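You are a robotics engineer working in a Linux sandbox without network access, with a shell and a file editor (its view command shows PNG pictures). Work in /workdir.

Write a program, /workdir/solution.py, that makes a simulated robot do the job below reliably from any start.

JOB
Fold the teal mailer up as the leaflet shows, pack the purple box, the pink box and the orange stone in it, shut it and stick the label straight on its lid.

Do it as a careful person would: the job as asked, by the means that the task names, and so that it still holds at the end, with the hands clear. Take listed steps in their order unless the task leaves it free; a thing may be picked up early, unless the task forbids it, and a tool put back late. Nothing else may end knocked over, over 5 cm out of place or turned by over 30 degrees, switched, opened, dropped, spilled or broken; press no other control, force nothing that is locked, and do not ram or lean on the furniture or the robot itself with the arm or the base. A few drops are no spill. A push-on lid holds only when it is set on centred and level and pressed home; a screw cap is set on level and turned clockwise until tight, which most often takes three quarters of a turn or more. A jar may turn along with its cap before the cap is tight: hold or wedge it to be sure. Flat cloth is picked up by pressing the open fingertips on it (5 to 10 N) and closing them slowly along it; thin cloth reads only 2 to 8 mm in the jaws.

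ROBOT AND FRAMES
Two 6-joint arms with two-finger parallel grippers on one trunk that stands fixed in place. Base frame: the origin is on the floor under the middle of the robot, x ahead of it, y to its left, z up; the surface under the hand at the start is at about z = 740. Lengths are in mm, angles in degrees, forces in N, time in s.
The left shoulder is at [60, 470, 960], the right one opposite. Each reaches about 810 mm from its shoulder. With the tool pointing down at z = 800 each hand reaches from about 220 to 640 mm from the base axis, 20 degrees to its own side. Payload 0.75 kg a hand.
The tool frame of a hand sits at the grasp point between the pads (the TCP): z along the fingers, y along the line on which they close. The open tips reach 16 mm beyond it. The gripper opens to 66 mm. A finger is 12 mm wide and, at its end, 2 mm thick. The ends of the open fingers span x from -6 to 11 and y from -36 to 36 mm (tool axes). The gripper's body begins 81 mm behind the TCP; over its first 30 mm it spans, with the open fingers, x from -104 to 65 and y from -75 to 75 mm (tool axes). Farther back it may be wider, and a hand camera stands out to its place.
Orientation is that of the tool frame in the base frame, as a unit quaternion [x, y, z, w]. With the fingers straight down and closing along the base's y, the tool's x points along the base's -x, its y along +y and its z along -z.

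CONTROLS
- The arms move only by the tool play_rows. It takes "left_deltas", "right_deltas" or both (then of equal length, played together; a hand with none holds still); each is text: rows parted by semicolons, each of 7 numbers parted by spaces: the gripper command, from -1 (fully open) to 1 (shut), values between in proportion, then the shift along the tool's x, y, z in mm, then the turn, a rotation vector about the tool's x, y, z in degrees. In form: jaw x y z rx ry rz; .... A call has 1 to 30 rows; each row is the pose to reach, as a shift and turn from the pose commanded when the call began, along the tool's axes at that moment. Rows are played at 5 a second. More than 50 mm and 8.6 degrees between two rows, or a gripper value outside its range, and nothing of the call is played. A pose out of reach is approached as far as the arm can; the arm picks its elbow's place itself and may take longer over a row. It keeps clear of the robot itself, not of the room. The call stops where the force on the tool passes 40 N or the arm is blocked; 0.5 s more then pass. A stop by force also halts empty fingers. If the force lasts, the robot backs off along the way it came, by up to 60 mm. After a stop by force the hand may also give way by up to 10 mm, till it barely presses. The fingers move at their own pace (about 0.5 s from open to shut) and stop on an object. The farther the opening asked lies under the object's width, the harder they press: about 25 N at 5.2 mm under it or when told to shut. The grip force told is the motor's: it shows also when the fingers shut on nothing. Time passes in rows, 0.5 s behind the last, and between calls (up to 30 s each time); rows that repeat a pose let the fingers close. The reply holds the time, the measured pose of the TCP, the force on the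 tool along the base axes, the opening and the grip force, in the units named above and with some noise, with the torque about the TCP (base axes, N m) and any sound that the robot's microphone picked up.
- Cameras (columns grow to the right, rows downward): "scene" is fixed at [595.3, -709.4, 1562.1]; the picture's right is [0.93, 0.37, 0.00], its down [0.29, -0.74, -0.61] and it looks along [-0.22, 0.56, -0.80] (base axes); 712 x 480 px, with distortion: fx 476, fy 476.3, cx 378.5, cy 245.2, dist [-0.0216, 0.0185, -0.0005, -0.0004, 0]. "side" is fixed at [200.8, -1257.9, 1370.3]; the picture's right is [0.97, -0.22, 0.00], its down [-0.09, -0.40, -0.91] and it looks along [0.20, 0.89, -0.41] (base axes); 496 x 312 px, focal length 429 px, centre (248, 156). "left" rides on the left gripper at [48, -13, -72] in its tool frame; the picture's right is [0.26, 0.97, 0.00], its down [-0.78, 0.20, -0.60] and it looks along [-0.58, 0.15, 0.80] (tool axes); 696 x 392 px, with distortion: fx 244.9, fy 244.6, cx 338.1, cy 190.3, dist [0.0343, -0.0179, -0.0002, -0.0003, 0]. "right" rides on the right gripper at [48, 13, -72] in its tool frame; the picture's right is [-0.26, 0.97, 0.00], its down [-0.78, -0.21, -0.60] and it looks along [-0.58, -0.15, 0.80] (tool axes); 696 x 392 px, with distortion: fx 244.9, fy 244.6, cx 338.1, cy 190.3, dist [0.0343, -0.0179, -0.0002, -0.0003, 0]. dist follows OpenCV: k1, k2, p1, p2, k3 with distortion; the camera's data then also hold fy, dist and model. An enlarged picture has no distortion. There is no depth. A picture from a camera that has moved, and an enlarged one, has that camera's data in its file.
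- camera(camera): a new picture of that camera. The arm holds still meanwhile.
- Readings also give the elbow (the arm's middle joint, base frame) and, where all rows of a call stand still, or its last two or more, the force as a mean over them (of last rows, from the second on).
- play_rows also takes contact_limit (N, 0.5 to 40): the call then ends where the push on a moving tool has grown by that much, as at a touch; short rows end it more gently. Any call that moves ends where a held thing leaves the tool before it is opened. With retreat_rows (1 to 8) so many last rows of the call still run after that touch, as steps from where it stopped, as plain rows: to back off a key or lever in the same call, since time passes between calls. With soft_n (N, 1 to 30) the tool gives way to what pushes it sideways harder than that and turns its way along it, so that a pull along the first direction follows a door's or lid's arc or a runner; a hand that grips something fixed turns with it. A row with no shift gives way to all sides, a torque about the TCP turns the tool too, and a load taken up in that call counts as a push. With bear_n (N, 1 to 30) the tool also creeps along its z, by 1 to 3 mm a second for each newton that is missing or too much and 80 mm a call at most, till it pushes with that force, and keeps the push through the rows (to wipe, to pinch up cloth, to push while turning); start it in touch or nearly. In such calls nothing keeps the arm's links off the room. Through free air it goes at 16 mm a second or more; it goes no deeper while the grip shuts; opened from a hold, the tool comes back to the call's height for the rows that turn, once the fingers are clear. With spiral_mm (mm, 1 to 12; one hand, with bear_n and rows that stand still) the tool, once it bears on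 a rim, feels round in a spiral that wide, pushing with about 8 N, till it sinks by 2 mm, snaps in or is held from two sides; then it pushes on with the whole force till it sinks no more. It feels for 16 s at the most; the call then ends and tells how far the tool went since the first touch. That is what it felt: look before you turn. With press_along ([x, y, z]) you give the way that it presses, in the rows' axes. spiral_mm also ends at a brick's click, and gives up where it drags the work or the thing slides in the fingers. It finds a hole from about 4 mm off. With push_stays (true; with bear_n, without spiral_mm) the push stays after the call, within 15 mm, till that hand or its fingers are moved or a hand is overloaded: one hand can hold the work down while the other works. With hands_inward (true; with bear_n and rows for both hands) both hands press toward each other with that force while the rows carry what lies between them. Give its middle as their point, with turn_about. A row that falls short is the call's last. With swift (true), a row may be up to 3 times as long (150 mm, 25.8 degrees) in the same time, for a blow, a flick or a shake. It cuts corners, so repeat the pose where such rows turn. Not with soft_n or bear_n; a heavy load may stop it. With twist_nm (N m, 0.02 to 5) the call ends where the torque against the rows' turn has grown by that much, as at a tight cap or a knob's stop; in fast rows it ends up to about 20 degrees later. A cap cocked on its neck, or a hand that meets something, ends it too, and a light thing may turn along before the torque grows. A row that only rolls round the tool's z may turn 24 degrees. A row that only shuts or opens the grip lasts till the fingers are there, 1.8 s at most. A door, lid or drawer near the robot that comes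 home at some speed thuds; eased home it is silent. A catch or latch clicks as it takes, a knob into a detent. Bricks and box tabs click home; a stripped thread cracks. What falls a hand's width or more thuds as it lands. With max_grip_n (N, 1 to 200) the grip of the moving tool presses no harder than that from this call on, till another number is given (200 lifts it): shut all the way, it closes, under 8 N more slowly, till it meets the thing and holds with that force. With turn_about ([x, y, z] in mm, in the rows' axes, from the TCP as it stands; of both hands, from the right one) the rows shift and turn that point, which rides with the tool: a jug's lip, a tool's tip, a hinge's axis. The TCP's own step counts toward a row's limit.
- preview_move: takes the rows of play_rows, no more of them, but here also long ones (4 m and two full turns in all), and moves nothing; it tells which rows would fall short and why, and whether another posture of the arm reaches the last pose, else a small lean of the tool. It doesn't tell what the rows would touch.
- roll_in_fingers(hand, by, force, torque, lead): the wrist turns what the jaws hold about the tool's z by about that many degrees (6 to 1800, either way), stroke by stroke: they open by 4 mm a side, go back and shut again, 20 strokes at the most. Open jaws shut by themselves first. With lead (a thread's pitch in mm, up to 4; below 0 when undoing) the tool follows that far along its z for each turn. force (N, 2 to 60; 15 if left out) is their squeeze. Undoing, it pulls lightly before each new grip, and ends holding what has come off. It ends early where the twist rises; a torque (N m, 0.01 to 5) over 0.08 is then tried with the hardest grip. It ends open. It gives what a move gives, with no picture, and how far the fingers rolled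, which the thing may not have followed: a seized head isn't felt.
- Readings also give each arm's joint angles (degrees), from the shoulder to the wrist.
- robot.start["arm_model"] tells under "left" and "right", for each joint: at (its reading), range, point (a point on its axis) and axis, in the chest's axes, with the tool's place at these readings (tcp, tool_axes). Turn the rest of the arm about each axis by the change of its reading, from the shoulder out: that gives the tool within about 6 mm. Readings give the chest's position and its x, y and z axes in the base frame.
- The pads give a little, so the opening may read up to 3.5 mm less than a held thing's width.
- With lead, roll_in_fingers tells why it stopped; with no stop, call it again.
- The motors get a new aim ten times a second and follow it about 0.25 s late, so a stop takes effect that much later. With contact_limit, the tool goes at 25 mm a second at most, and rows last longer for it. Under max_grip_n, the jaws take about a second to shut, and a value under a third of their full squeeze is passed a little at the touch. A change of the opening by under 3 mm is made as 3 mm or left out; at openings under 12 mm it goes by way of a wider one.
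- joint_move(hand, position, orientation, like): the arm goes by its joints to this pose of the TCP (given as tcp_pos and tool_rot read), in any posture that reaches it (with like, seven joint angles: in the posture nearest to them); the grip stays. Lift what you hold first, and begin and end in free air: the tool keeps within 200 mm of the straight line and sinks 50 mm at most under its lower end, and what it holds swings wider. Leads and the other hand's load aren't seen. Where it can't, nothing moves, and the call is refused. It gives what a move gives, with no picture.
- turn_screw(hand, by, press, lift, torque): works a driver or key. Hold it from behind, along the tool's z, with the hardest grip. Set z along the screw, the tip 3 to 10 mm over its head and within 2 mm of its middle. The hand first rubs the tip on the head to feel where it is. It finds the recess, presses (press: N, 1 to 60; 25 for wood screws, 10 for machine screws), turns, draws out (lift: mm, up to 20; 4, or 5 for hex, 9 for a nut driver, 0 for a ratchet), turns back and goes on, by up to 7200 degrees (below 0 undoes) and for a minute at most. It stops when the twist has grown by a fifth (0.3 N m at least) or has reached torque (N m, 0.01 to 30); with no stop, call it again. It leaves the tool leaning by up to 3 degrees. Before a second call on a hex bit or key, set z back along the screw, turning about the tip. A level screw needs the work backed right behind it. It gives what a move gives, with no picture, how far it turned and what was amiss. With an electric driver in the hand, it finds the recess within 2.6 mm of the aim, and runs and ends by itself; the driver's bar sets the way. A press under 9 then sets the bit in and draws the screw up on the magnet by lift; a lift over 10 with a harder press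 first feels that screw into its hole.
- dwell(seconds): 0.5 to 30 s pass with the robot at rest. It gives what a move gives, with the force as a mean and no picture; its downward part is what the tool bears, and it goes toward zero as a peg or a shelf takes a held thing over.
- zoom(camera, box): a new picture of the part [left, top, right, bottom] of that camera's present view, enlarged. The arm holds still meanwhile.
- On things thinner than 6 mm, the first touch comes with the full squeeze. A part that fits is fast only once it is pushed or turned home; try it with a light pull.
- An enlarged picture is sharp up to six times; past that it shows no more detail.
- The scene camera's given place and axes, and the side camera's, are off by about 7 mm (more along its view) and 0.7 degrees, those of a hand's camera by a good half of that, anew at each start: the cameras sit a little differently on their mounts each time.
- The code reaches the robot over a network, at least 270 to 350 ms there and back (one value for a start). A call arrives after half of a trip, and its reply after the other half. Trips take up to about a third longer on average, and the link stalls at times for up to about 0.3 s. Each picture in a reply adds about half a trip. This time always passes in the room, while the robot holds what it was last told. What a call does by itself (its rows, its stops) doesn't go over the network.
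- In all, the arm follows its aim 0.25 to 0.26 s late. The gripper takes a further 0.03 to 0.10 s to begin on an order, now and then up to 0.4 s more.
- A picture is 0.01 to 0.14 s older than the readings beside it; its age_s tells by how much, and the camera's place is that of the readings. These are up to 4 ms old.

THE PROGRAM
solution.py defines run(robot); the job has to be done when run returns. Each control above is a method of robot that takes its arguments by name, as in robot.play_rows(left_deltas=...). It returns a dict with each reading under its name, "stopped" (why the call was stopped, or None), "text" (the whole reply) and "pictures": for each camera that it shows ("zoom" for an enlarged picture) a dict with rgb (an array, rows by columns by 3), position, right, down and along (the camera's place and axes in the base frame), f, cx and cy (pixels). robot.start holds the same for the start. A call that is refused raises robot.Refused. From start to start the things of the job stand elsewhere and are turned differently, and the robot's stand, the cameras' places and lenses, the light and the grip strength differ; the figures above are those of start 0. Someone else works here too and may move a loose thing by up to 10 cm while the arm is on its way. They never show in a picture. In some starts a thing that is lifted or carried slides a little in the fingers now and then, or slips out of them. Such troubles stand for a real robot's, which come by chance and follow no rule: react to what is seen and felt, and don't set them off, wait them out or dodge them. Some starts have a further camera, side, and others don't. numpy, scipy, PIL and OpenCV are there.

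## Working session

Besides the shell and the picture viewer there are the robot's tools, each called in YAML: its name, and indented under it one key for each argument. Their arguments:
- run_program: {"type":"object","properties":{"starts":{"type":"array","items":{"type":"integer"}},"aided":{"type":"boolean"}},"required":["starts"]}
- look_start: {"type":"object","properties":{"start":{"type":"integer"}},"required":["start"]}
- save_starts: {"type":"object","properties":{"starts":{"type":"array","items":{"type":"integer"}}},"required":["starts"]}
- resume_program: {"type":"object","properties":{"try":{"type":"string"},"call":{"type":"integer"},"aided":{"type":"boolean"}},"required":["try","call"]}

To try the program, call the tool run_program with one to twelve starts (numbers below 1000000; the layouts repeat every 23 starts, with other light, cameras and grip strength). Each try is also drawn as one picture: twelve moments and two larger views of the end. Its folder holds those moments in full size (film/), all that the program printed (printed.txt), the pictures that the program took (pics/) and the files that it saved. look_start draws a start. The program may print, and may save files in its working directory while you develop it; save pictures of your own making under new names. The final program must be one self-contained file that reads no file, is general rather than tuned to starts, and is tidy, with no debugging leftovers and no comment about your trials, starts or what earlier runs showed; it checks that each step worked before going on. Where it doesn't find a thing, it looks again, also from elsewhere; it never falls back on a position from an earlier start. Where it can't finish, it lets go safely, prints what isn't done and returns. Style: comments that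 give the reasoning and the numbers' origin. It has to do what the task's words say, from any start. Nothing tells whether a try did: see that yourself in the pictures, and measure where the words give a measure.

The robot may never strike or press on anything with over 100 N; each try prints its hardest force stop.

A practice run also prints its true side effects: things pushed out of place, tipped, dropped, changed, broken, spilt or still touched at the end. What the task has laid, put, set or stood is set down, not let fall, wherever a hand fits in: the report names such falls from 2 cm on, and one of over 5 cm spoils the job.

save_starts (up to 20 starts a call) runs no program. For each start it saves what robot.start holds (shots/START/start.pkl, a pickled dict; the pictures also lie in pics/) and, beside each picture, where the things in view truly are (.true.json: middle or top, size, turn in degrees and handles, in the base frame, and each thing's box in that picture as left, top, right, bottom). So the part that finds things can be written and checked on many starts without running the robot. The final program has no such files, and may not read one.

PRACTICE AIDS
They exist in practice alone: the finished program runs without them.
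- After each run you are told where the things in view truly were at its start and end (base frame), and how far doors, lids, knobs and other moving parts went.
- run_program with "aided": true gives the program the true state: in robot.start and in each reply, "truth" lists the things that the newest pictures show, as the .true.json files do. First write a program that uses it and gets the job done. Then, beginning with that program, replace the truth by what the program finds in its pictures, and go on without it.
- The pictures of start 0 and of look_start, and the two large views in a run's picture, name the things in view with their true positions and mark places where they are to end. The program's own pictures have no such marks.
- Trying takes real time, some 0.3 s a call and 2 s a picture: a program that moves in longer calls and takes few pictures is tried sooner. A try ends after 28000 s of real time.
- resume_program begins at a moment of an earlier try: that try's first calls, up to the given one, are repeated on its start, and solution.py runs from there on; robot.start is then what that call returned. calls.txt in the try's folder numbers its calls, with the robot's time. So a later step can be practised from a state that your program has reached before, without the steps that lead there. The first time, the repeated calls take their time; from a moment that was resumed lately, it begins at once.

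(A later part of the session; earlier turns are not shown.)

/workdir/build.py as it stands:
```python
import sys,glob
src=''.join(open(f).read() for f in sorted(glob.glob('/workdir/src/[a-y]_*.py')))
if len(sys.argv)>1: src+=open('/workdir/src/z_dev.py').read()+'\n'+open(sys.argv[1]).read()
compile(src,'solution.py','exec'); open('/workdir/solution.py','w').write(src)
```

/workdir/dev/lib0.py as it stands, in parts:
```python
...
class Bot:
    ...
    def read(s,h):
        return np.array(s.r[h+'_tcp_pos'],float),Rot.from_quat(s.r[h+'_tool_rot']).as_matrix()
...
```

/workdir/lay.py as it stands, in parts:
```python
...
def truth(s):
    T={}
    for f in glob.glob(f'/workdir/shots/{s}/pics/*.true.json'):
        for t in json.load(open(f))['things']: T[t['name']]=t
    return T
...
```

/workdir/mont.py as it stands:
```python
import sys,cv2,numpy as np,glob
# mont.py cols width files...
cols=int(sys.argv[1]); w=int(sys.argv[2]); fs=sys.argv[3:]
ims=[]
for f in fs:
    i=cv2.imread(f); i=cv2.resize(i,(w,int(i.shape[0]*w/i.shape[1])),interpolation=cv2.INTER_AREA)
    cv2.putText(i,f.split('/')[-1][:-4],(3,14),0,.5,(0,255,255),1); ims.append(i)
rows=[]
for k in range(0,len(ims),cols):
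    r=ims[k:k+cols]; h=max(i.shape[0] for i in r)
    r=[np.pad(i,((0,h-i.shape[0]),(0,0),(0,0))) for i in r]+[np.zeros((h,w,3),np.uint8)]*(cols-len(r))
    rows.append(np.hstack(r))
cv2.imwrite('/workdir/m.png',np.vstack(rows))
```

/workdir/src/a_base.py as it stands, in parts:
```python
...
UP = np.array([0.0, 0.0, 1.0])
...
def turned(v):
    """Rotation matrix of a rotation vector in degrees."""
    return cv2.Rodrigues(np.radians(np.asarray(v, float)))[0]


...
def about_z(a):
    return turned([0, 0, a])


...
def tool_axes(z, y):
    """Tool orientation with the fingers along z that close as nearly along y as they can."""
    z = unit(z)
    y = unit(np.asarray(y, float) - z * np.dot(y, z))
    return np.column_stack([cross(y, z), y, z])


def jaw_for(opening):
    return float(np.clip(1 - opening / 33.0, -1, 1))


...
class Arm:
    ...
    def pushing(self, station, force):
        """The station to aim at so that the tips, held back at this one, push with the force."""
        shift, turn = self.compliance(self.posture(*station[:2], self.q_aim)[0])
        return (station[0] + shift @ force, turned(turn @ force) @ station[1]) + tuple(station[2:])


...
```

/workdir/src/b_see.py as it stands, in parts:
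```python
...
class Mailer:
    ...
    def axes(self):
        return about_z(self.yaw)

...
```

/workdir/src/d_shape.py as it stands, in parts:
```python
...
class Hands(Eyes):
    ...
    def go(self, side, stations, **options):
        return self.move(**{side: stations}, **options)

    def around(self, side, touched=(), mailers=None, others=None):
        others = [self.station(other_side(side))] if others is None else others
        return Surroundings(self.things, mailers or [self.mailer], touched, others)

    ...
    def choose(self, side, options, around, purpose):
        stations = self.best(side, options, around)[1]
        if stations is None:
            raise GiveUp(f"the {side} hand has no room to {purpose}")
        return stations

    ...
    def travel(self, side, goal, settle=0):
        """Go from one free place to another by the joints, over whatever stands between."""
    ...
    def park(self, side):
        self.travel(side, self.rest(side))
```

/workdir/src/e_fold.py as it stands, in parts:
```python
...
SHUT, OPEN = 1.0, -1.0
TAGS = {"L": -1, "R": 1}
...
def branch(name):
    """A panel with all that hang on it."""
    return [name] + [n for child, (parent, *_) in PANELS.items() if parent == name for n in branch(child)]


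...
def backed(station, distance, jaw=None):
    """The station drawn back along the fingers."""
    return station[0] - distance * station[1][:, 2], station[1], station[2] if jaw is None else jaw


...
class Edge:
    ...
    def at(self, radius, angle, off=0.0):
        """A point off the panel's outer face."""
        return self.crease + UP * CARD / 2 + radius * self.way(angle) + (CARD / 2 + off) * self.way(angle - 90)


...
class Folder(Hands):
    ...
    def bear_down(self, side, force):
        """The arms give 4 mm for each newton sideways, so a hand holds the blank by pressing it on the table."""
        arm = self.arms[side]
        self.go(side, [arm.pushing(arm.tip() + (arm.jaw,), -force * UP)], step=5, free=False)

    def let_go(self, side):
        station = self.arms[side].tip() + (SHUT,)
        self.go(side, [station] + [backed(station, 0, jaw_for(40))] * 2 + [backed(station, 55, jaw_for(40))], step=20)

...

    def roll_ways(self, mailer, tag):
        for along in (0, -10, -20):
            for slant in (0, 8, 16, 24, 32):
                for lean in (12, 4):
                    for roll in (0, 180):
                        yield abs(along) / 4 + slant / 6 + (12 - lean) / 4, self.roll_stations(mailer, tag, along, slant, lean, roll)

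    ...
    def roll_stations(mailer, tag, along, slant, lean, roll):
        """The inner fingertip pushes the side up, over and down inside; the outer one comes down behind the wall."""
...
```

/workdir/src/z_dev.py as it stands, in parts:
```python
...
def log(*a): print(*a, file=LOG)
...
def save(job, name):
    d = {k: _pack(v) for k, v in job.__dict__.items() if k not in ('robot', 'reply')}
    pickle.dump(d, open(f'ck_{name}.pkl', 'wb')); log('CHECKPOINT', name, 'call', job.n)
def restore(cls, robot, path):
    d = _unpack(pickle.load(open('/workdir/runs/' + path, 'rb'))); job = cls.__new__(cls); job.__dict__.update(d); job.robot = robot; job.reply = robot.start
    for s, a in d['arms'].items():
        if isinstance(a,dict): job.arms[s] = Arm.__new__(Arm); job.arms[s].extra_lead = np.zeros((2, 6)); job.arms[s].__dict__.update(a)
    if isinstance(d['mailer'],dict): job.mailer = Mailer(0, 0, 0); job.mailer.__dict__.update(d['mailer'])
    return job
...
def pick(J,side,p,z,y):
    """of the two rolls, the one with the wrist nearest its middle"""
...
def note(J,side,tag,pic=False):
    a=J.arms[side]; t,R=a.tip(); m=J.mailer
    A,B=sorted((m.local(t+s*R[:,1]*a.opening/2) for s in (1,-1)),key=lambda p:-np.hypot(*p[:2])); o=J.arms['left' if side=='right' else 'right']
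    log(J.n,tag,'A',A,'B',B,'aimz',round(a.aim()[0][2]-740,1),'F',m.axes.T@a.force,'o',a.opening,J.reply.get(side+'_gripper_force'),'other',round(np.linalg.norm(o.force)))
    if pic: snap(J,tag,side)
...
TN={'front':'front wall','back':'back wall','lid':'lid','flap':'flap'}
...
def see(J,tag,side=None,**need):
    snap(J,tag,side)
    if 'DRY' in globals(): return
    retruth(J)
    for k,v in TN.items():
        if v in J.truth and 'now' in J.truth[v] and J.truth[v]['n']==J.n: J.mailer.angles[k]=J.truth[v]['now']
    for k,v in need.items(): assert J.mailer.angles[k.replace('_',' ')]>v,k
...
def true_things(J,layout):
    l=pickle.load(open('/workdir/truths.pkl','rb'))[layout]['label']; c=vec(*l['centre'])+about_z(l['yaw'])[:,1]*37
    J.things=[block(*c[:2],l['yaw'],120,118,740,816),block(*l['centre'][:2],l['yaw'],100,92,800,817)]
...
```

View /workdir/m.png

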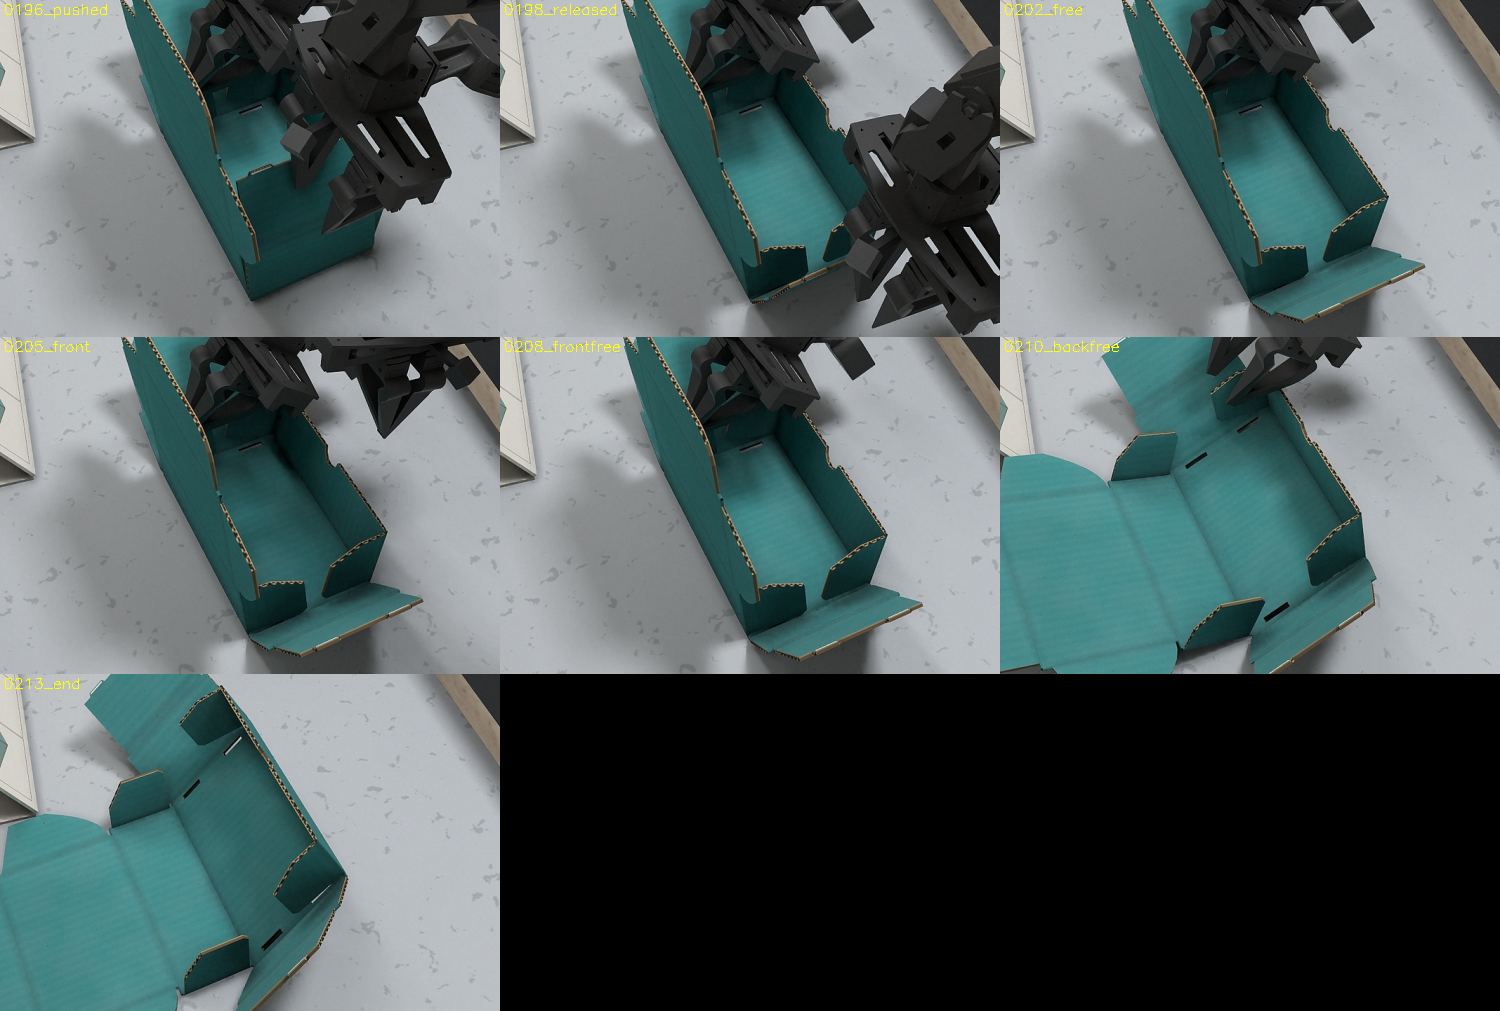

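```bash
cd /workdir; python3 - <<'E'
s=open('src/e_fold.py').read()
s=s.replace('''    def roll_ways(self, mailer, tag):''','''    def ears_ways(self, mailer, tag):
        """Ways to pinch the ends of both ears of one side at once."""
        for slant in (30, 22, 38):
            for roll in (0, 180):
                R = turned(mailer.axes[:, 0] * slant) @ tool_axes(-UP, mailer.axes[:, 0]) @ about_z(roll)
                station = (mailer.at(TAGS[tag] * 90.5, 13, 10), R, jaw_for(26))
                yield abs(slant - 30) / 4, [backed(station, 85), backed(station, 20), station]

    def hold_ears(self, side, tag):
        """A light pinch that slides down the ears draws the front wall upright; a firm one then keeps both walls so."""
        touched = ["front ear " + tag, "back ear " + tag, "outer " + tag]
        above, start, end = self.choose(side, self.ears_ways(self.mailer, tag), self.around(side, touched), "hold the ears")
        self.travel(side, above)
        self.go(side, [start], step=15, settle=1)
        self.note(side, "at", True)
        self.go(side, [start[:2] + (SHUT,)] * 7, max_grip_n=4)
        self.note(side, "light", True)
        self.go(side, [self.arms[side].pushing(end[:2] + (SHUT,), 4 * end[1][:, 2])], step=4, free=False)
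        self.note(side, "slid", True)
        self.go(side, [self.station(side)] * 3, max_grip_n=200)
        self.note(side, "firm", True)

    def roll_ways(self, mailer, tag):''')
open('src/e_fold.py','w').write(s)
E
cat > x.py <<'E'
def run(robot):
    J=restore(Folder,robot,'053_start22/ck_back.pkl'); true_things(J,22); J.loud=1
    J.hold_ears('left','L'); see(J,'held')
    J.bear_down('left',8); J.let_go('right'); see(J,'letgo'); save(J,'ears')
    J.roll('right','R'); see(J,'rolled'); J.park('right'); see(J,'end')
E
python3 build.py x.py && python3 dry.py 22 -v | cut -c1-200 | grep -v " A \["
```

```text
dry run ok
   plan hold the ears l room 74 at [-90.   3.  27.] z [0.0, 0.5, -0.87] x [-0.0, 0.9, 0.5] gap 13 n 3
CHECKPOINT ears call 205
   plan roll a side wall r room 52 at [222.   0.  34.] z [-0.07, 0.27, -0.96] x [0.0, 1.0, 0.3] gap 19 n 20
```

resume_program:
  try: "053_start22"
  call: 191
  aided: true

```text
start 22: the program ran to its end; ended at 535 s after 35 calls; force stops 0; side effects: parcel left back ear is still touched; parcel left front ear is still touched; picture: runs/055_start22/film.png
truly, at the start (base frame, mm): teal mailer middle [352.0, -22.0, 741.0], turned -92.0 degrees; purple box middle [481.0, 242.0, 748.0], turned -166.0 degrees; teal mailer inside top [356.0, -22.0, 743.0], turned -92.0 degrees; pink box middle [259.0, -388.0, 748.0], turned -93.0 degrees; orange stone middle [404.0, -512.0, 749.0], turned -100.0 degrees; label middle [342.0, -363.0, 815.0], turned -90.0 degrees; label feeder middle [379.0, -364.0, 777.0], turned -90.0 degrees; teal mailer right inner wall middle [347.0, -209.0, 741.0], turned to 0.0 degrees (shut 90.0, open 0.0); teal mailer front wall middle [271.0, -20.0, 741.0],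 turned to -0.0 degrees (shut 90.0, open 0.0); teal mailer right wall top middle [348.0, -177.0, 741.0], turned to 0.0 degrees (shut 90.0, open 0.0); teal mailer left front ear middle [275.0, 93.0, 741.0], turned to -0.0 degrees (shut 90.0, open 0.0); teal mailer left outer wall middle [355.0, 100.0, 741.0], turned to -0.0 degrees (shut 90.0, open 0.0); teal mailer right outer wall middle [349.0, -145.0, 741.0], turned to -0.0 degrees (shut 90.0, open 0.0); teal mailer left wall top middle [356.0, 133.0, 741.0], turned to 0.0 degrees (shut 90.0, open 0.0); teal mailer right front ear middle [269.0, -133.0, 741.0], turned to -0.0 degrees (shut 90.0, open 0.0); teal mailer back wall middle [434.0, -24.0, 741.0], turned to -0.0 degrees (shut 90.0, open 0.0)
truly, at the end (base frame, mm): teal mailer middle [451.0, 31.0, 742.0], turned -83.0 degrees; purple box middle [493.0, 248.0, 748.0], turned -164.0 degrees; teal mailer inside top [455.0, 31.0, 743.0], turned -83.0 degrees; pink box middle [259.0, -388.0, 748.0], turned -93.0 degrees; orange stone middle [404.0, -512.0, 749.0], turned -100.0 degrees; label middle [342.0, -363.0, 815.0], turned -90.0 degrees; teal mailer left outer wall middle [436.0, 147.0, 759.0], turned to 35.2 degrees (shut 90.0, open 0.0); teal mailer left back ear middle [468.0, 122.0, 769.0], turned to 94.0 degrees (shut 90.0, open 0.0); teal mailer left front ear middle [403.0, 113.0, 774.0], turned to 96.4 degrees (shut 90.0, open 0.0); teal mailer left wall top middle [433.0, 173.0, 777.0], turned to 1.2 degrees (shut 90.0, open 0.0); teal mailer left inner wall middle [429.0, 198.0, 797.0], turned to 1.3 degrees (shut 90.0, open 0.0); teal mailer back wall middle [502.0, 37.0, 771.0], turned to 91.6 degrees (shut 90.0, open 0.0); teal mailer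 front wall middle [391.0, 23.0, 769.0], turned to 75.3 degrees (shut 90.0, open 0.0); teal mailer left lid wing middle [486.0, 139.0, 851.0], turned to 0.2 degrees (shut 90.0, open 0.0); teal mailer lid middle [499.0, 37.0, 851.0], turned to -0.1 degrees (shut 90.0, open 0.0); teal mailer right back ear middle [491.0, -56.0, 769.0], turned to 86.7 degrees (shut 90.0, open 0.0)
truly, parts that move: teal mailer right inner wall turns from 90 (shut) to 0 (open) degrees: 0 at the start, 0 to 48.1 on the way, 24.1 at the end; teal mailer front wall turns from 90 (shut) to 0 (open) degrees: -0 at the start, -0 to 76.6 on the way, 75.3 at the end; teal mailer right wall top turns from 90 (shut) to 0 (open) degrees: 0 at the start, 0 to 76.8 on the way, 76.8 at the end; teal mailer left front ear turns from 90 (shut) to 0 (open) degrees: -0 at the start, -0 to 101.4 on the way, 96.4 at the end; teal mailer left outer wall turns from 90 (shut) to 0 (open) degrees: -0 at the start, -0 to 35.7 on the way, 35.2 at the end; teal mailer right outer wall turns from 90 (shut) to 0 (open) degrees: -0 at the start, -0 to 59.4 on the way, 36.1 at the end; teal mailer left wall top turns from 90 (shut) to 0 (open) degrees: 0 at the start, 0 to 1.3 on the way, 1.2 at the end; teal mailer right front ear turns from 90 (shut) to 0 (open) degrees: -0 at the start, -0 to 122 on the way, 82.9 at the end
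```

```bash
cd /workdir; W=250 ./L 4 400
```

```text
/workdir/runs/055_start22
   plan hold the ears l room 74 at [-90.   3.  27.] z [0.0, 0.5, -0.87] x [-0.0, 0.9, 0.5] gap 13 n 3
194 at A [-103.4    2.2   27.1] B [-77.6   2.1  27.1] aimz 27.3 F [-4.3 -2.8  2.2] o 25.8 0.1 other 14
195 at T: [421.0, 1.0, 742.0] -84.0 0 {'Rwall top': 3, 'Router': 34, 'Rfront ear': 83, 'Rback ear': 90, 'Louter': 36, 'Lfront ear': 82, 'Lback ear': 86}
196 light A [-89.5   2.8  27. ] B [-87.1   2.8  27. ] aimz 27.3 F [-2.8 -1.6  0.2] o 2.4 4.9 other 14
197 light T: [421.0, 1.0, 742.0] -84.0 0 {'Lfront ear': 91, 'Lback ear': 92}
198 slid A [-91.   14.2  11. ] B [-88.   14.2  11. ] aimz 6.3 F [-3.8 -3.1  5. ] o 3.0 2.9 other 14
199 slid T: [424.0, 3.0, 741.0] -86.0 0 {}
200 firm A [-90.4  14.3  10.1] B [-88.6  14.3  10.1] aimz 6.3 F [-5.6 -3.7  4.2] o 1.8 29.0 other 15
201 firm T: [424.0, 3.0, 741.0] -86.0 0 {}
202 held T: [424.0, 3.0, 741.0] -86.0 0 {}
205 letgo T: [424.0, 3.0, 741.0] -86.0 0 {'Rback ear': 86, 'Lfront ear': 94, 'Lback ear': 94}
CHECKPOINT ears call 205
   plan roll a side wall r room 29 at [219.  -9.  33.] z [-0.21, 0.27, -0.94] x [-0.0, 1.0, 0.3] gap 21 n 20
208 roll A [158.7  16.   96.6] B [131.5  15.8 101.3] aimz 99.0 F [17.5 -4.4  6.3] o 27.6 0.0 other 17
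209 roll T: [439.0, 15.0, 746.0] -83.0 3 {'Rinner': 12, 'Rwall top': 13, 'Router': 58, 'Lfront ear': 98}
210 roll A [178.1  32.4  83.3] B [120.6  33.9  93. ] aimz 85.3 F [27.2 -3.5 10.5] o 58.4 0.1 other 21
211 roll T: [451.0, 32.0, 743.0] -81.0 1 {'Rinner': 15, 'Rwall top': 15, 'Lfront ear': 101, 'front': 76, 'Lback ear': 99, 'back': 93}
  ! 212 ['stops so far: 1', 'stopped in row 4 (right hand): the arm was blocked; the commanded pose is now the measured one'] {}
212 roll A [180.3  39.7  75.3] B [119.   42.2  85.7] aimz 79.9 F [-0.4  3.5  0.1] o 62.2 0.1 other 5
213 roll T: [456.0, 36.0, 741.0] -80.0 0 {'Rinner': 20, 'Router': 52, 'Lfront ear': 96, 'Lback ear': 96}
  ! 214 ['stops so far: 1'] {}
214 roll A [141.7  33.4  52.7] B [98.7 36.  59.2] aimz 39.2 F [17.8  1.   4.9] o 43.6 0.0 other 14
215 roll T: [459.0, 44.0, 741.0] -83.0 0 {'Rinner': 47, 'Rwall top': 45, 'Router': 29, 'Lback ear': 92}
  ! 216 ['stops so far: 1'] {}
216 roll A [96.4 10.3 59.5] B [64.7 10.7 62.5] aimz 30.3 F [ 6.6 -0.2 14.6] o 31.8 0.0 other 9
217 roll T: [451.0, 35.0, 742.0] -84.0 0 {'Rinner': 43, 'Rwall top': 71, 'Router': 59, 'Rfront ear': 122, 'Rback ear': 88}
  ! 218 ['stops so far: 1'] {}
218 roll A [92.  10.3 60.5] B [73.7 10.7 61.4] aimz 24.8 F [-1.6  8.4  9. ] o 18.4 0.1 other 9
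219 roll T: [451.0, 35.0, 742.0] -84.0 0 {'Rwall top': 75, 'Router': 49, 'Rfront ear': 103}
  ! 220 ['stops so far: 1'] {}
220 squeeze A [87.6  7.3 56.6] B [87.6  7.3 56.6] aimz 24.8 F [0.7 6.1 6. ] o 0.0 20.4 other 7
221 squeeze T: [450.0, 33.0, 742.0] -84.0 0 {'Rwall top': 77, 'Router': 36, 'Rfront ear': 83}
  ! 222 ['stops so far: 1'] {}
223 rolled T: [450.0, 32.0, 742.0] -83.0 0 {'Rinner': 24}
  ! 224 ['stops so far: 1'] {}
  ! 225 ['stops so far: 1'] {}
226 end T: [451.0, 31.0, 742.0] -83.0 0 {'Rback ear': 87}
```

View /workdir/m.png

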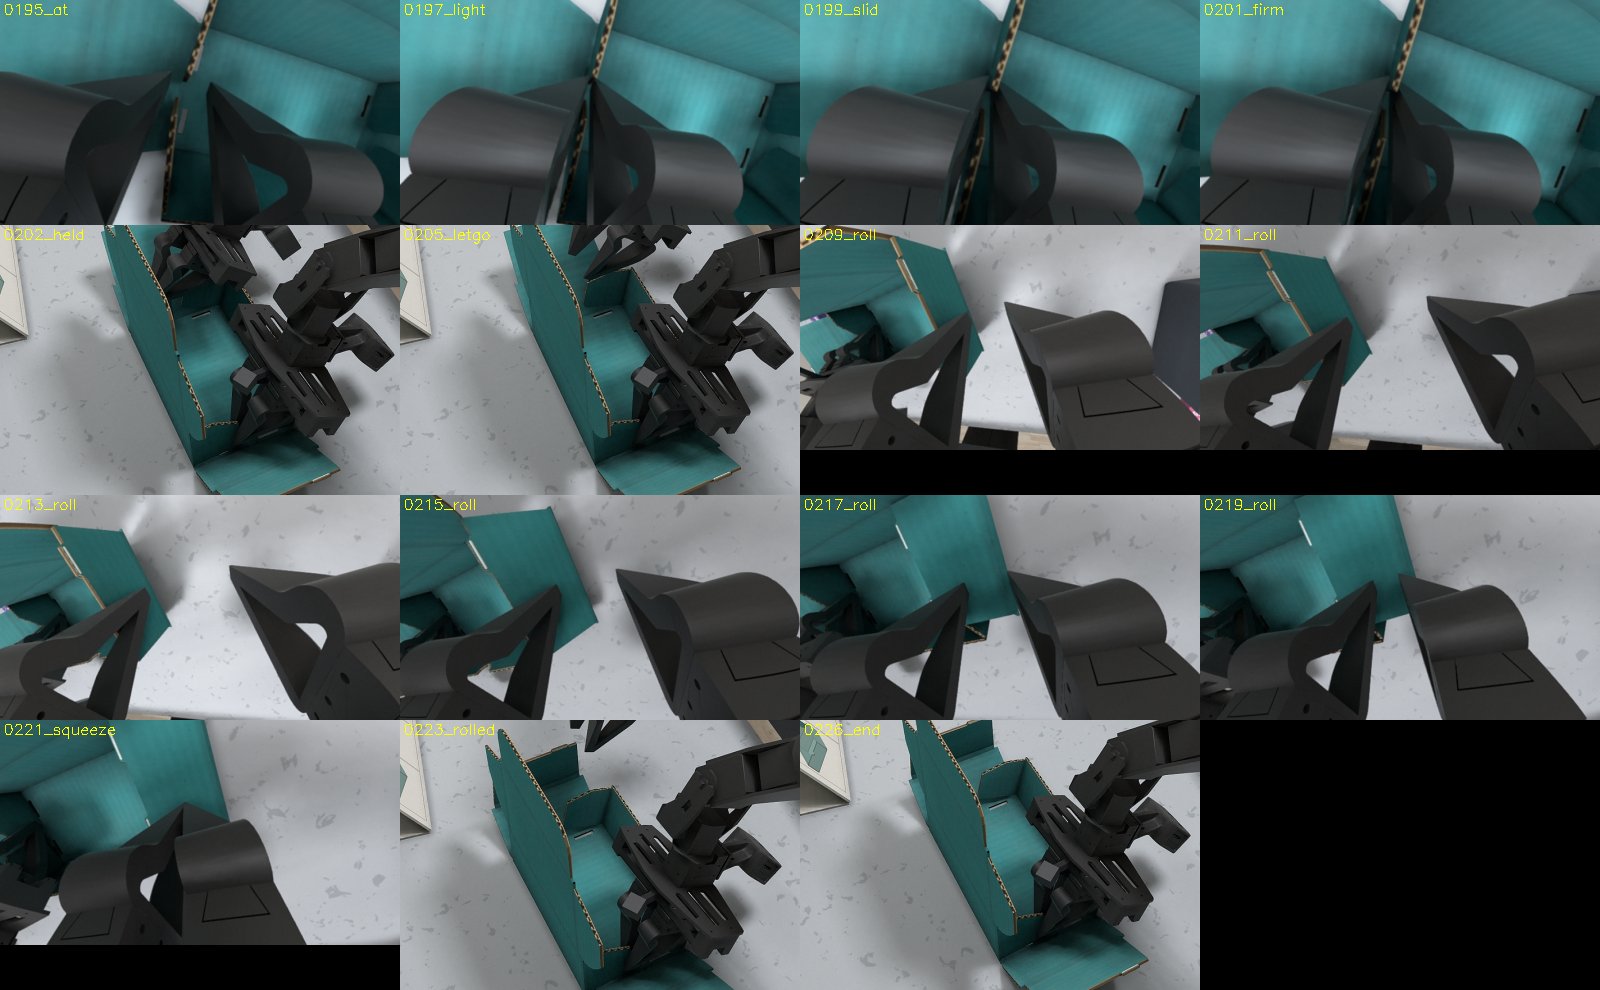

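```bash
cd /workdir; for r in runs/0[2-4]*; do if grep -q "'front': 1[2-9][0-9]" $r/log.txt 2>/dev/null; then echo $r; grep -B1 "'front': 1[2-9][0-9]" $r/log.txt | cut -c1-260; fi; done | head -70
```

```text
runs/046_start22
76 peak A [ 27.4 -20.2  28.2] B [27.9  9.9 31.8] aimz 18.1 F [ 6.3 -9.1 15.7] o 30.4 2.6 other 19
77 peak T: [398.0, -4.0, 741.0] -84.0 0 {'Rfront ear': -2, 'Lfront ear': -3, 'front': 135}
runs/047_start22
73 peak A [62.1 23.7 52.8] B [ 56.8 -19.6  28.3] aimz 31.9 F [ 12.5 -12.9  19.6] o 50.0 0.0 other 20
74 peak T: [393.0, -3.0, 741.0] -88.0 0 {'Rfront ear': -22, 'Lfront ear': -22, 'front': 145}
```

```bash
cd /workdir; ls runs/055_start22 runs/055_start22/film; cat runs/055_start22/calls.txt | tail -36 | cut -c1-150; python3 mont.py 3 520 runs/055_start22/film/*.png
```

```text
runs/055_start22:
calls.txt
ck_ears.pkl
film
film.png
log.txt
pics
printed.txt
s
solution.py

runs/055_start22/film:
00_467s.png
01_467s.png
02_493s.png
03_493s.png
04_493s.png
05_493s.png
06_520s.png
07_520s.png
08_520s.png
09_520s.png
10_535s.png
11_535s.png
191 467.8 s zoom
192 474.9 s play_rows
193 477.0 s play_rows
194 478.9 s play_rows
195 479.2 s camera
196 482.9 s play_rows
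197 483.3 s camera
198 485.8 s play_rows
199 486.1 s camera
200 487.8 s play_rows
201 488.2 s camera
202 488.8 s zoom
203 490.5 s play_rows
204 492.8 s play_rows
205 493.2 s zoom
206 497.2 s play_rows
207 498.9 s play_rows
208 504.0 s play_rows
209 504.4 s camera
210 506.2 s play_rows
211 506.6 s camera
212 508.4 s play_rows
213 508.8 s camera
214 513.4 s play_rows
215 513.8 s camera
216 515.2 s play_rows
217 515.7 s camera
218 517.1 s play_rows
219 517.5 s camera
220 520.0 s play_rows
221 520.4 s camera
222 523.3 s play_rows
223 523.7 s zoom
224 530.8 s play_rows
225 534.1 s play_rows
226 534.4 s zoom
```

View /workdir/m.png

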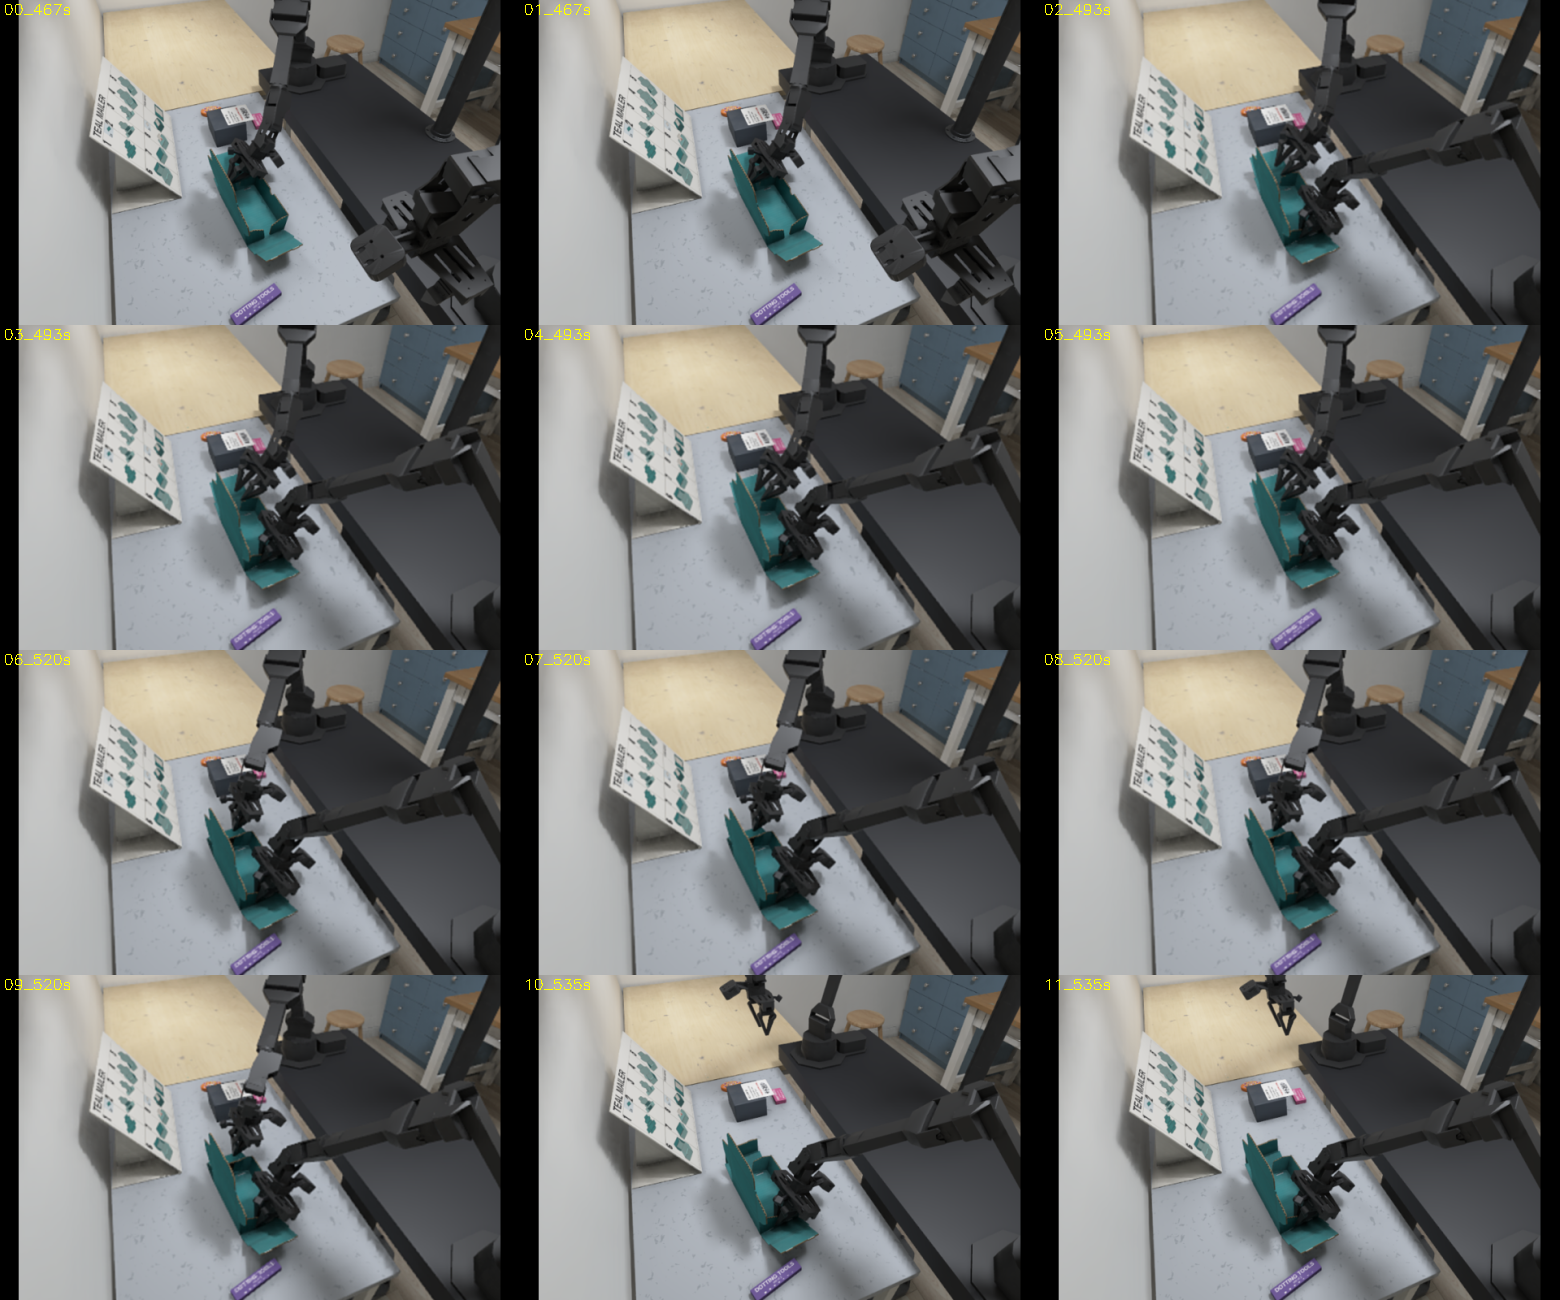

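```bash
cd /workdir; python3 mont.py 2 800 runs/055_start22/s/0209* runs/055_start22/s/0211* runs/055_start22/s/0195* runs/055_start22/s/0201*; grep -n "roll" runs/053_start22/log.txt | cut -c1-220
```

```text
11:   plan roll a side wall l room 51 at [-219.    0.   39.] z [0.07, 0.27, -0.96] x [-0.0, 1.0, 0.3] gap 19 n 20
12:195 roll A [-125.2    1.6   99.2] B [-95.4   1.2 101.2] aimz 101.0 F [-5.6 -3.1  1. ] o 29.8 0.0 other 14
13:196 roll T: [421.0, 1.0, 742.0] -84.0 0 {'Rwall top': 3, 'Linner': 6, 'Router': 34, 'Rfront ear': 83, 'Lwall top': 7, 'Rback ear': 90, 'Louter': 90}
14:197 roll A [-128.8    2.6   87.9] B [-67.3   1.9  91.5] aimz 89.4 F [-6.5 -4.   2. ] o 61.6 0.2 other 15
15:198 roll T: [421.0, 1.0, 742.0] -85.0 0 {'Rwall top': 3, 'Linner': 14, 'Router': 34, 'Rfront ear': 83, 'Lwall top': 35, 'Rback ear': 90, 'Louter': 90, 'Lfront ear': 92}
16:199 roll A [-112.2    4.8   60.4] B [-50.8   4.   64.7] aimz 60.4 F [-5.9 -2.2  4.3] o 61.6 0.1 other 13
17:200 roll T: [421.0, 1.0, 741.0] -85.0 0 {'Rwall top': 3, 'Linner': 27, 'Router': 34, 'Rfront ear': 83, 'Lwall top': 65, 'Rback ear': 90, 'Louter': 90, 'Lfront ear': 97, 'Lback ear': 90}
18:201 roll A [-97.3   3.9  44.7] B [-51.7   3.6  47.4] aimz 41.4 F [-5.4 -2.8  3.4] o 45.6 0.1 other 13
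19:202 roll T: [421.0, 1.0, 741.0] -85.0 0 {'Rwall top': 3, 'Linner': 53, 'Router': 34, 'Rfront ear': 83, 'Lwall top': 65, 'Rback ear': 90, 'Louter': 90, 'Lfront ear': 99, 'Lback ear': 90}
20:203 roll A [-96.2   5.1  36.6] B [-64.4   5.1  37.2] aimz 30.8 F [-7.  -2.1  5.9] o 31.8 1.7 other 15
21:204 roll T: [422.0, 0.0, 741.0] -85.0 0 {'Rwall top': 3, 'Linner': 78, 'Router': 34, 'Rfront ear': 83, 'Lwall top': 63, 'Rback ear': 90, 'Louter': 90, 'Lfront ear': 95, 'Lback ear': 91}
22:205 roll A [-94.7   5.6  34.4] B [-76.1   5.8  34.6] aimz 24.8 F [4.2 3.1 2.7] o 18.6 4.9 other 14
23:206 roll T: [423.0, -2.0, 741.0] -85.0 0 {'Rwall top': 3, 'Linner': 104, 'Router': 34, 'Rfront ear': 83, 'Lwall top': 57, 'Rback ear': 91, 'Louter': 90, 'Lfront ear': 91, 'Lback ear': 90}
26:210 rolled T: [423.0, -2.0, 742.0] -85.0 0 {'Rwall top': 3, 'Linner': 63, 'Router': 34, 'Rfront ear': 83, 'Lwall top': 34, 'Rback ear': 91, 'Lfront ear': 82}
```

View /workdir/m.png

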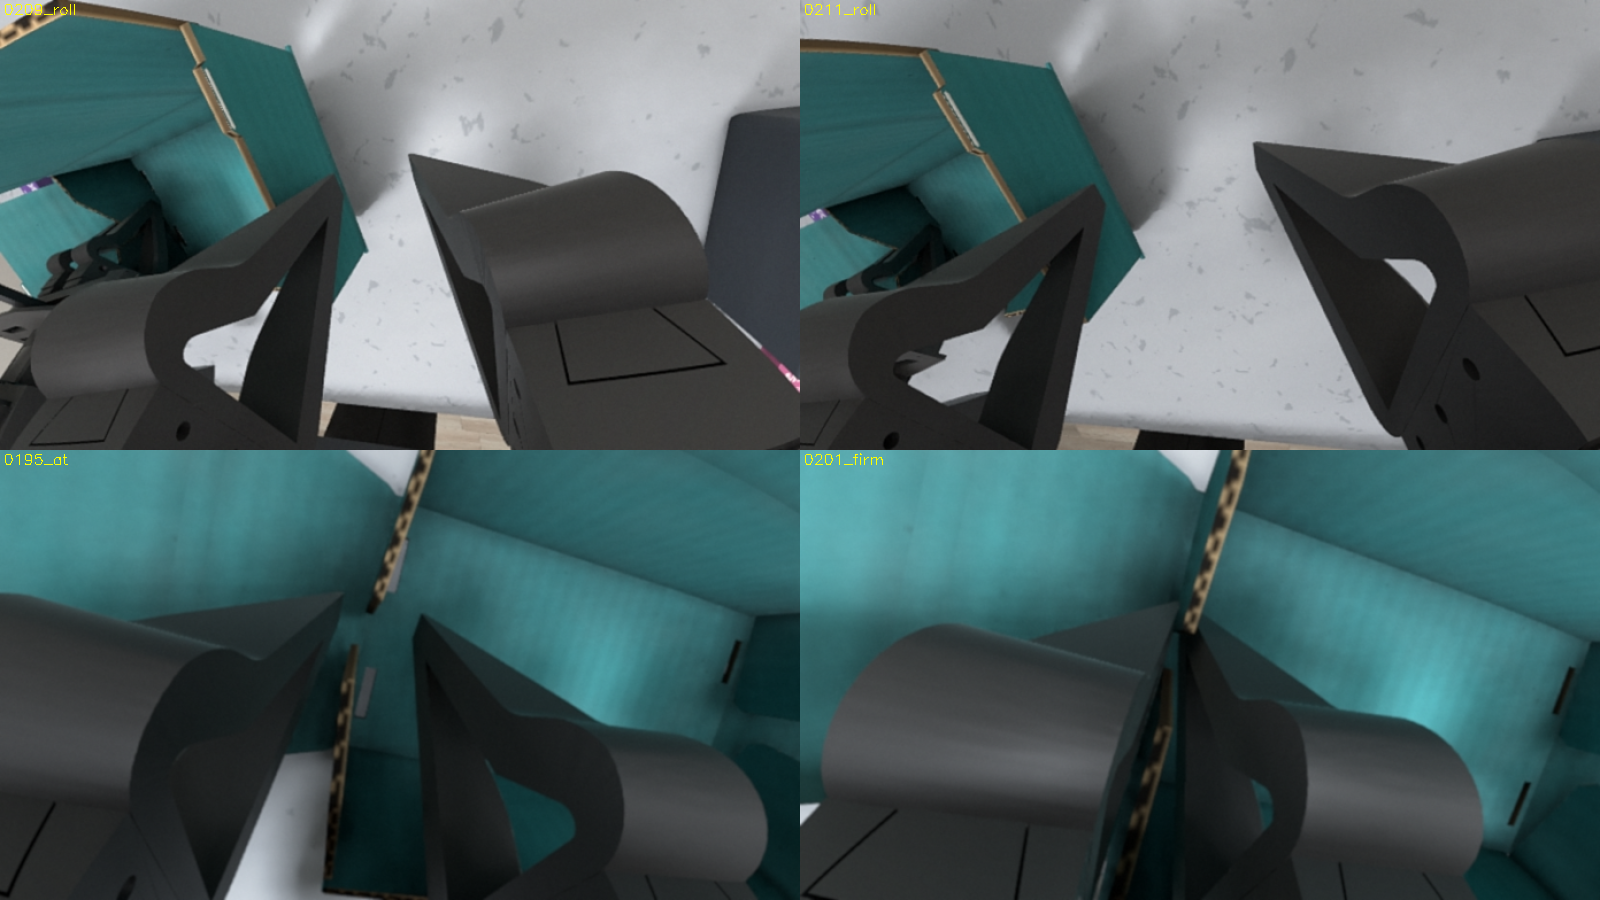

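```bash
cd /workdir; python3 - <<'E'
s=open('src/e_fold.py').read()
a=s.index("    def ears_ways"); b=s.index("    def roll_ways")
s=s[:a]+s[b:]
open('src/e_fold.py','w').write(s)
s=open('src/z_dev.py').read()
s+='''
def show(J,*names):
    log('    ',{n:(round(J.truth[TN[n]]['now'],1) if J.truth[TN[n]]['n']==J.n else '-') for n in names if TN[n] in J.truth})
'''
open('src/z_dev.py','w').write(s)
E
cat > x.py <<'E'
def run(robot):
    J=restore(Folder,robot,'053_start22/ck_back.pkl'); true_things(J,22); J.loud=1
    side,tag='left','L'; K=('front','back','outer L','top L','inner L','front ear L','back ear L')
    def both(t):
        J.note('left',t); see(J,t,'left'); show(J,*K); see(J,t); show(J,*K)
    touched = branch("outer " + tag) + ["front ear " + tag, "back ear " + tag]
    path=J.roll_stations(J.mailer,tag,8,16,4,0); alt=J.roll_stations(J.mailer,tag,8,16,4,180)
    above,*path=J.choose(side,[(0,path),(0,alt)],J.around(side,touched),'roll')
    J.travel(side, above); J.go(side, path[:1], step=15)
    J.go(side,path[1:18],step=7,free=False)
    J.go(side, path[-1:] * 6, free=False, max_grip_n=25); both('squeeze'); save(J,'clamp')
    J.let_go('right'); both('letgo')
    m=J.mailer
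    R=pick(J,'right',(50,-80,45),(0,0.2,-1),(0,1,0))
    J.travel('right',(m.at(50,-85,110),R,1)); J.go('right',[(m.at(50,-85,45),R,1),(m.at(50,-52,45),R,1)],step=8,free=False); J.note('right','front'); both('front')
    for f in (10,20,30):
        J.bear_down('left',f); both('down%d'%f)
    J.go('right',[(m.at(50,-85,45),R,1),(m.at(50,-85,110),R,1)],step=8); J.park('right'); both('frontfree')
    J.let_go('left'); both('free')
E
python3 build.py x.py && python3 dry.py 22 -v | cut -c1-200 | grep -v " A \["
```

```text
dry run ok
   plan roll l room 53 at [-219.    8.   39.] z [0.07, 0.27, -0.96] x [-0.0, 1.0, 0.3] gap 11 n 20
     {'front': '-', 'back': '-', 'outer L': '-', 'top L': '-', 'inner L': '-', 'front ear L': '-', 'back ear L': '-'}
     {'front': '-', 'back': '-', 'outer L': '-', 'top L': '-', 'inner L': '-', 'front ear L': '-', 'back ear L': '-'}
CHECKPOINT clamp call 199
     {'front': '-', 'back': '-', 'outer L': '-', 'top L': '-', 'inner L': '-', 'front ear L': '-', 'back ear L': '-'}
     {'front': '-', 'back': '-', 'outer L': '-', 'top L': '-', 'inner L': '-', 'front ear L': '-', 'back ear L': '-'}
     {'front': '-', 'back': '-', 'outer L': '-', 'top L': '-', 'inner L': '-', 'front ear L': '-', 'back ear L': '-'}
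     {'front': '-', 'back': '-', 'outer L': '-', 'top L': '-', 'inner L': '-', 'front ear L': '-', 'back ear L': '-'}
     {'front': '-', 'back': '-', 'outer L': '-', 'top L': '-', 'inner L': '-', 'front ear L': '-', 'back ear L': '-'}
     {'front': '-', 'back': '-', 'outer L': '-', 'top L': '-', 'inner L': '-', 'front ear L': '-', 'back ear L': '-'}
     {'front': '-', 'back': '-', 'outer L': '-', 'top L': '-', 'inner L': '-', 'front ear L': '-', 'back ear L': '-'}
     {'front': '-', 'back': '-', 'outer L': '-', 'top L': '-', 'inner L': '-', 'front ear L': '-', 'back ear L': '-'}
     {'front': '-', 'back': '-', 'outer L': '-', 'top L': '-', 'inner L': '-', 'front ear L': '-', 'back ear L': '-'}
     {'front': '-', 'back': '-', 'outer L': '-', 'top L': '-', 'inner L': '-', 'front ear L': '-', 'back ear L': '-'}
     {'front': '-', 'back': '-', 'outer L': '-', 'top L': '-', 'inner L': '-', 'front ear L': '-', 'back ear L': '-'}
     {'front': '-', 'back': '-', 'outer L': '-', 'top L': '-', 'inner L': '-', 'front ear L': '-', 'back ear L': '-'}
     {'front': '-', 'back': '-', 'outer L': '-', 'top L': '-', 'inner L': '-', 'front ear L': '-', 'back ear L': '-'}
     {'front': '-', 'back': '-', 'outer L': '-', 'top L': '-', 'inner L': '-', 'front ear L': '-', 'back ear L': '-'}
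```

resume_program:
  try: "053_start22"
  call: 191
  aided: true

```text
start 22: the program ran to its end; ended at 527 s after 31 calls; force stops 0; side effects: parcel left side is still touched; parcel left inner is still touched; parcel front is still touched; picture: runs/056_start22/film.png
truly, at the start (base frame, mm): teal mailer middle [352.0, -22.0, 741.0], turned -92.0 degrees; purple box middle [481.0, 242.0, 748.0], turned -166.0 degrees; teal mailer inside top [356.0, -22.0, 743.0], turned -92.0 degrees; pink box middle [259.0, -388.0, 748.0], turned -93.0 degrees; orange stone middle [404.0, -512.0, 749.0], turned -100.0 degrees; label middle [342.0, -363.0, 815.0], turned -90.0 degrees; label feeder middle [379.0, -364.0, 777.0], turned -90.0 degrees; teal mailer right inner wall middle [347.0, -209.0, 741.0], turned to 0.0 degrees (shut 90.0, open 0.0); teal mailer front wall middle [271.0, -20.0, 741.0], turned to -0.0 degrees (shut 90.0, open 0.0); teal mailer right wall top middle [348.0, -177.0, 741.0], turned to 0.0 degrees (shut 90.0, open 0.0); teal mailer left front ear middle [275.0, 93.0, 741.0], turned to -0.0 degrees (shut 90.0, open 0.0); teal mailer left outer wall middle [355.0, 100.0, 741.0], turned to -0.0 degrees (shut 90.0, open 0.0); teal mailer right outer wall middle [349.0, -145.0, 741.0], turned to -0.0 degrees (shut 90.0, open 0.0); teal mailer left wall top middle [356.0, 133.0, 741.0], turned to 0.0 degrees (shut 90.0, open 0.0); teal mailer right front ear middle [269.0, -133.0, 741.0], turned to -0.0 degrees (shut 90.0, open 0.0); teal mailer back wall middle [434.0, -24.0, 741.0], turned to -0.0 degrees (shut 90.0, open 0.0)
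truly, at the end (base frame, mm): teal mailer middle [379.0, 19.0, 791.0], turned -88.0 degrees; purple box middle [493.0, 248.0, 748.0], turned -164.0 degrees; pink box middle [259.0, -388.0, 748.0], turned -93.0 degrees; orange stone middle [404.0, -512.0, 749.0], turned -100.0 degrees; label middle [342.0, -363.0, 815.0], turned -90.0 degrees; teal mailer left inner wall middle [406.0, 88.0, 830.0], turned to 102.4 degrees (shut 90.0, open 0.0); teal mailer left outer wall middle [396.0, 110.0, 824.0], turned to 88.5 degrees (shut 90.0, open 0.0); teal mailer left wall top middle [419.0, 107.0, 846.0], turned to 38.1 degrees (shut 90.0, open 0.0); teal mailer left front ear middle [372.0, 101.0, 855.0], turned to 88.9 degrees (shut 90.0, open 0.0); teal mailer left back ear middle [434.0, 112.0, 795.0], turned to 89.2 degrees (shut 90.0, open 0.0); teal mailer front wall middle [355.0, 10.0, 853.0], turned to 70.8 degrees (shut 90.0, open 0.0); teal mailer back wall middle [444.0, 26.0, 761.0], turned to 58.7 degrees (shut 90.0, open 0.0); teal mailer left lid wing middle [519.0, 128.0, 793.0], turned to 0.2 degrees (shut 90.0, open 0.0); teal mailer lid middle [522.0, 26.0, 778.0], turned to -1.4 degrees (shut 90.0, open 0.0); teal mailer right front ear middle [378.0, -80.0, 829.0], turned to 82.8 degrees (shut 90.0, open 0.0); teal mailer right back ear middle [441.0, -68.0, 770.0], turned to 85.8 degrees (shut 90.0, open 0.0)
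truly, parts that move: teal mailer right inner wall turns from 90 (shut) to 0 (open) degrees: 0 at the start, 0 to 1.3 on the way, 1.3 at the end; teal mailer front wall turns from 90 (shut) to 0 (open) degrees: -0 at the start, -0 to 80.2 on the way, 70.8 at the end; teal mailer right wall top turns from 90 (shut) to 0 (open) degrees: 0 at the start, 0 to 3.3 on the way, 3.3 at the end; teal mailer left front ear turns from 90 (shut) to 0 (open) degrees: -0 at the start, -0 to 96.3 on the way, 88.9 at the end; teal mailer left outer wall turns from 90 (shut) to 0 (open) degrees: -0 at the start, -0 to 90.5 on the way, 88.5 at the end; teal mailer right outer wall turns from 90 (shut) to 0 (open) degrees: -0 at the start, -0 to 33.6 on the way, 33.5 at the end; teal mailer left wall top turns from 90 (shut) to 0 (open) degrees: 0 at the start, 0 to 64.5 on the way, 38.1 at the end; teal mailer right front ear turns from 90 (shut) to 0 (open) degrees: -0 at the start, -0 to 83 on the way, 82.8 at the end
```

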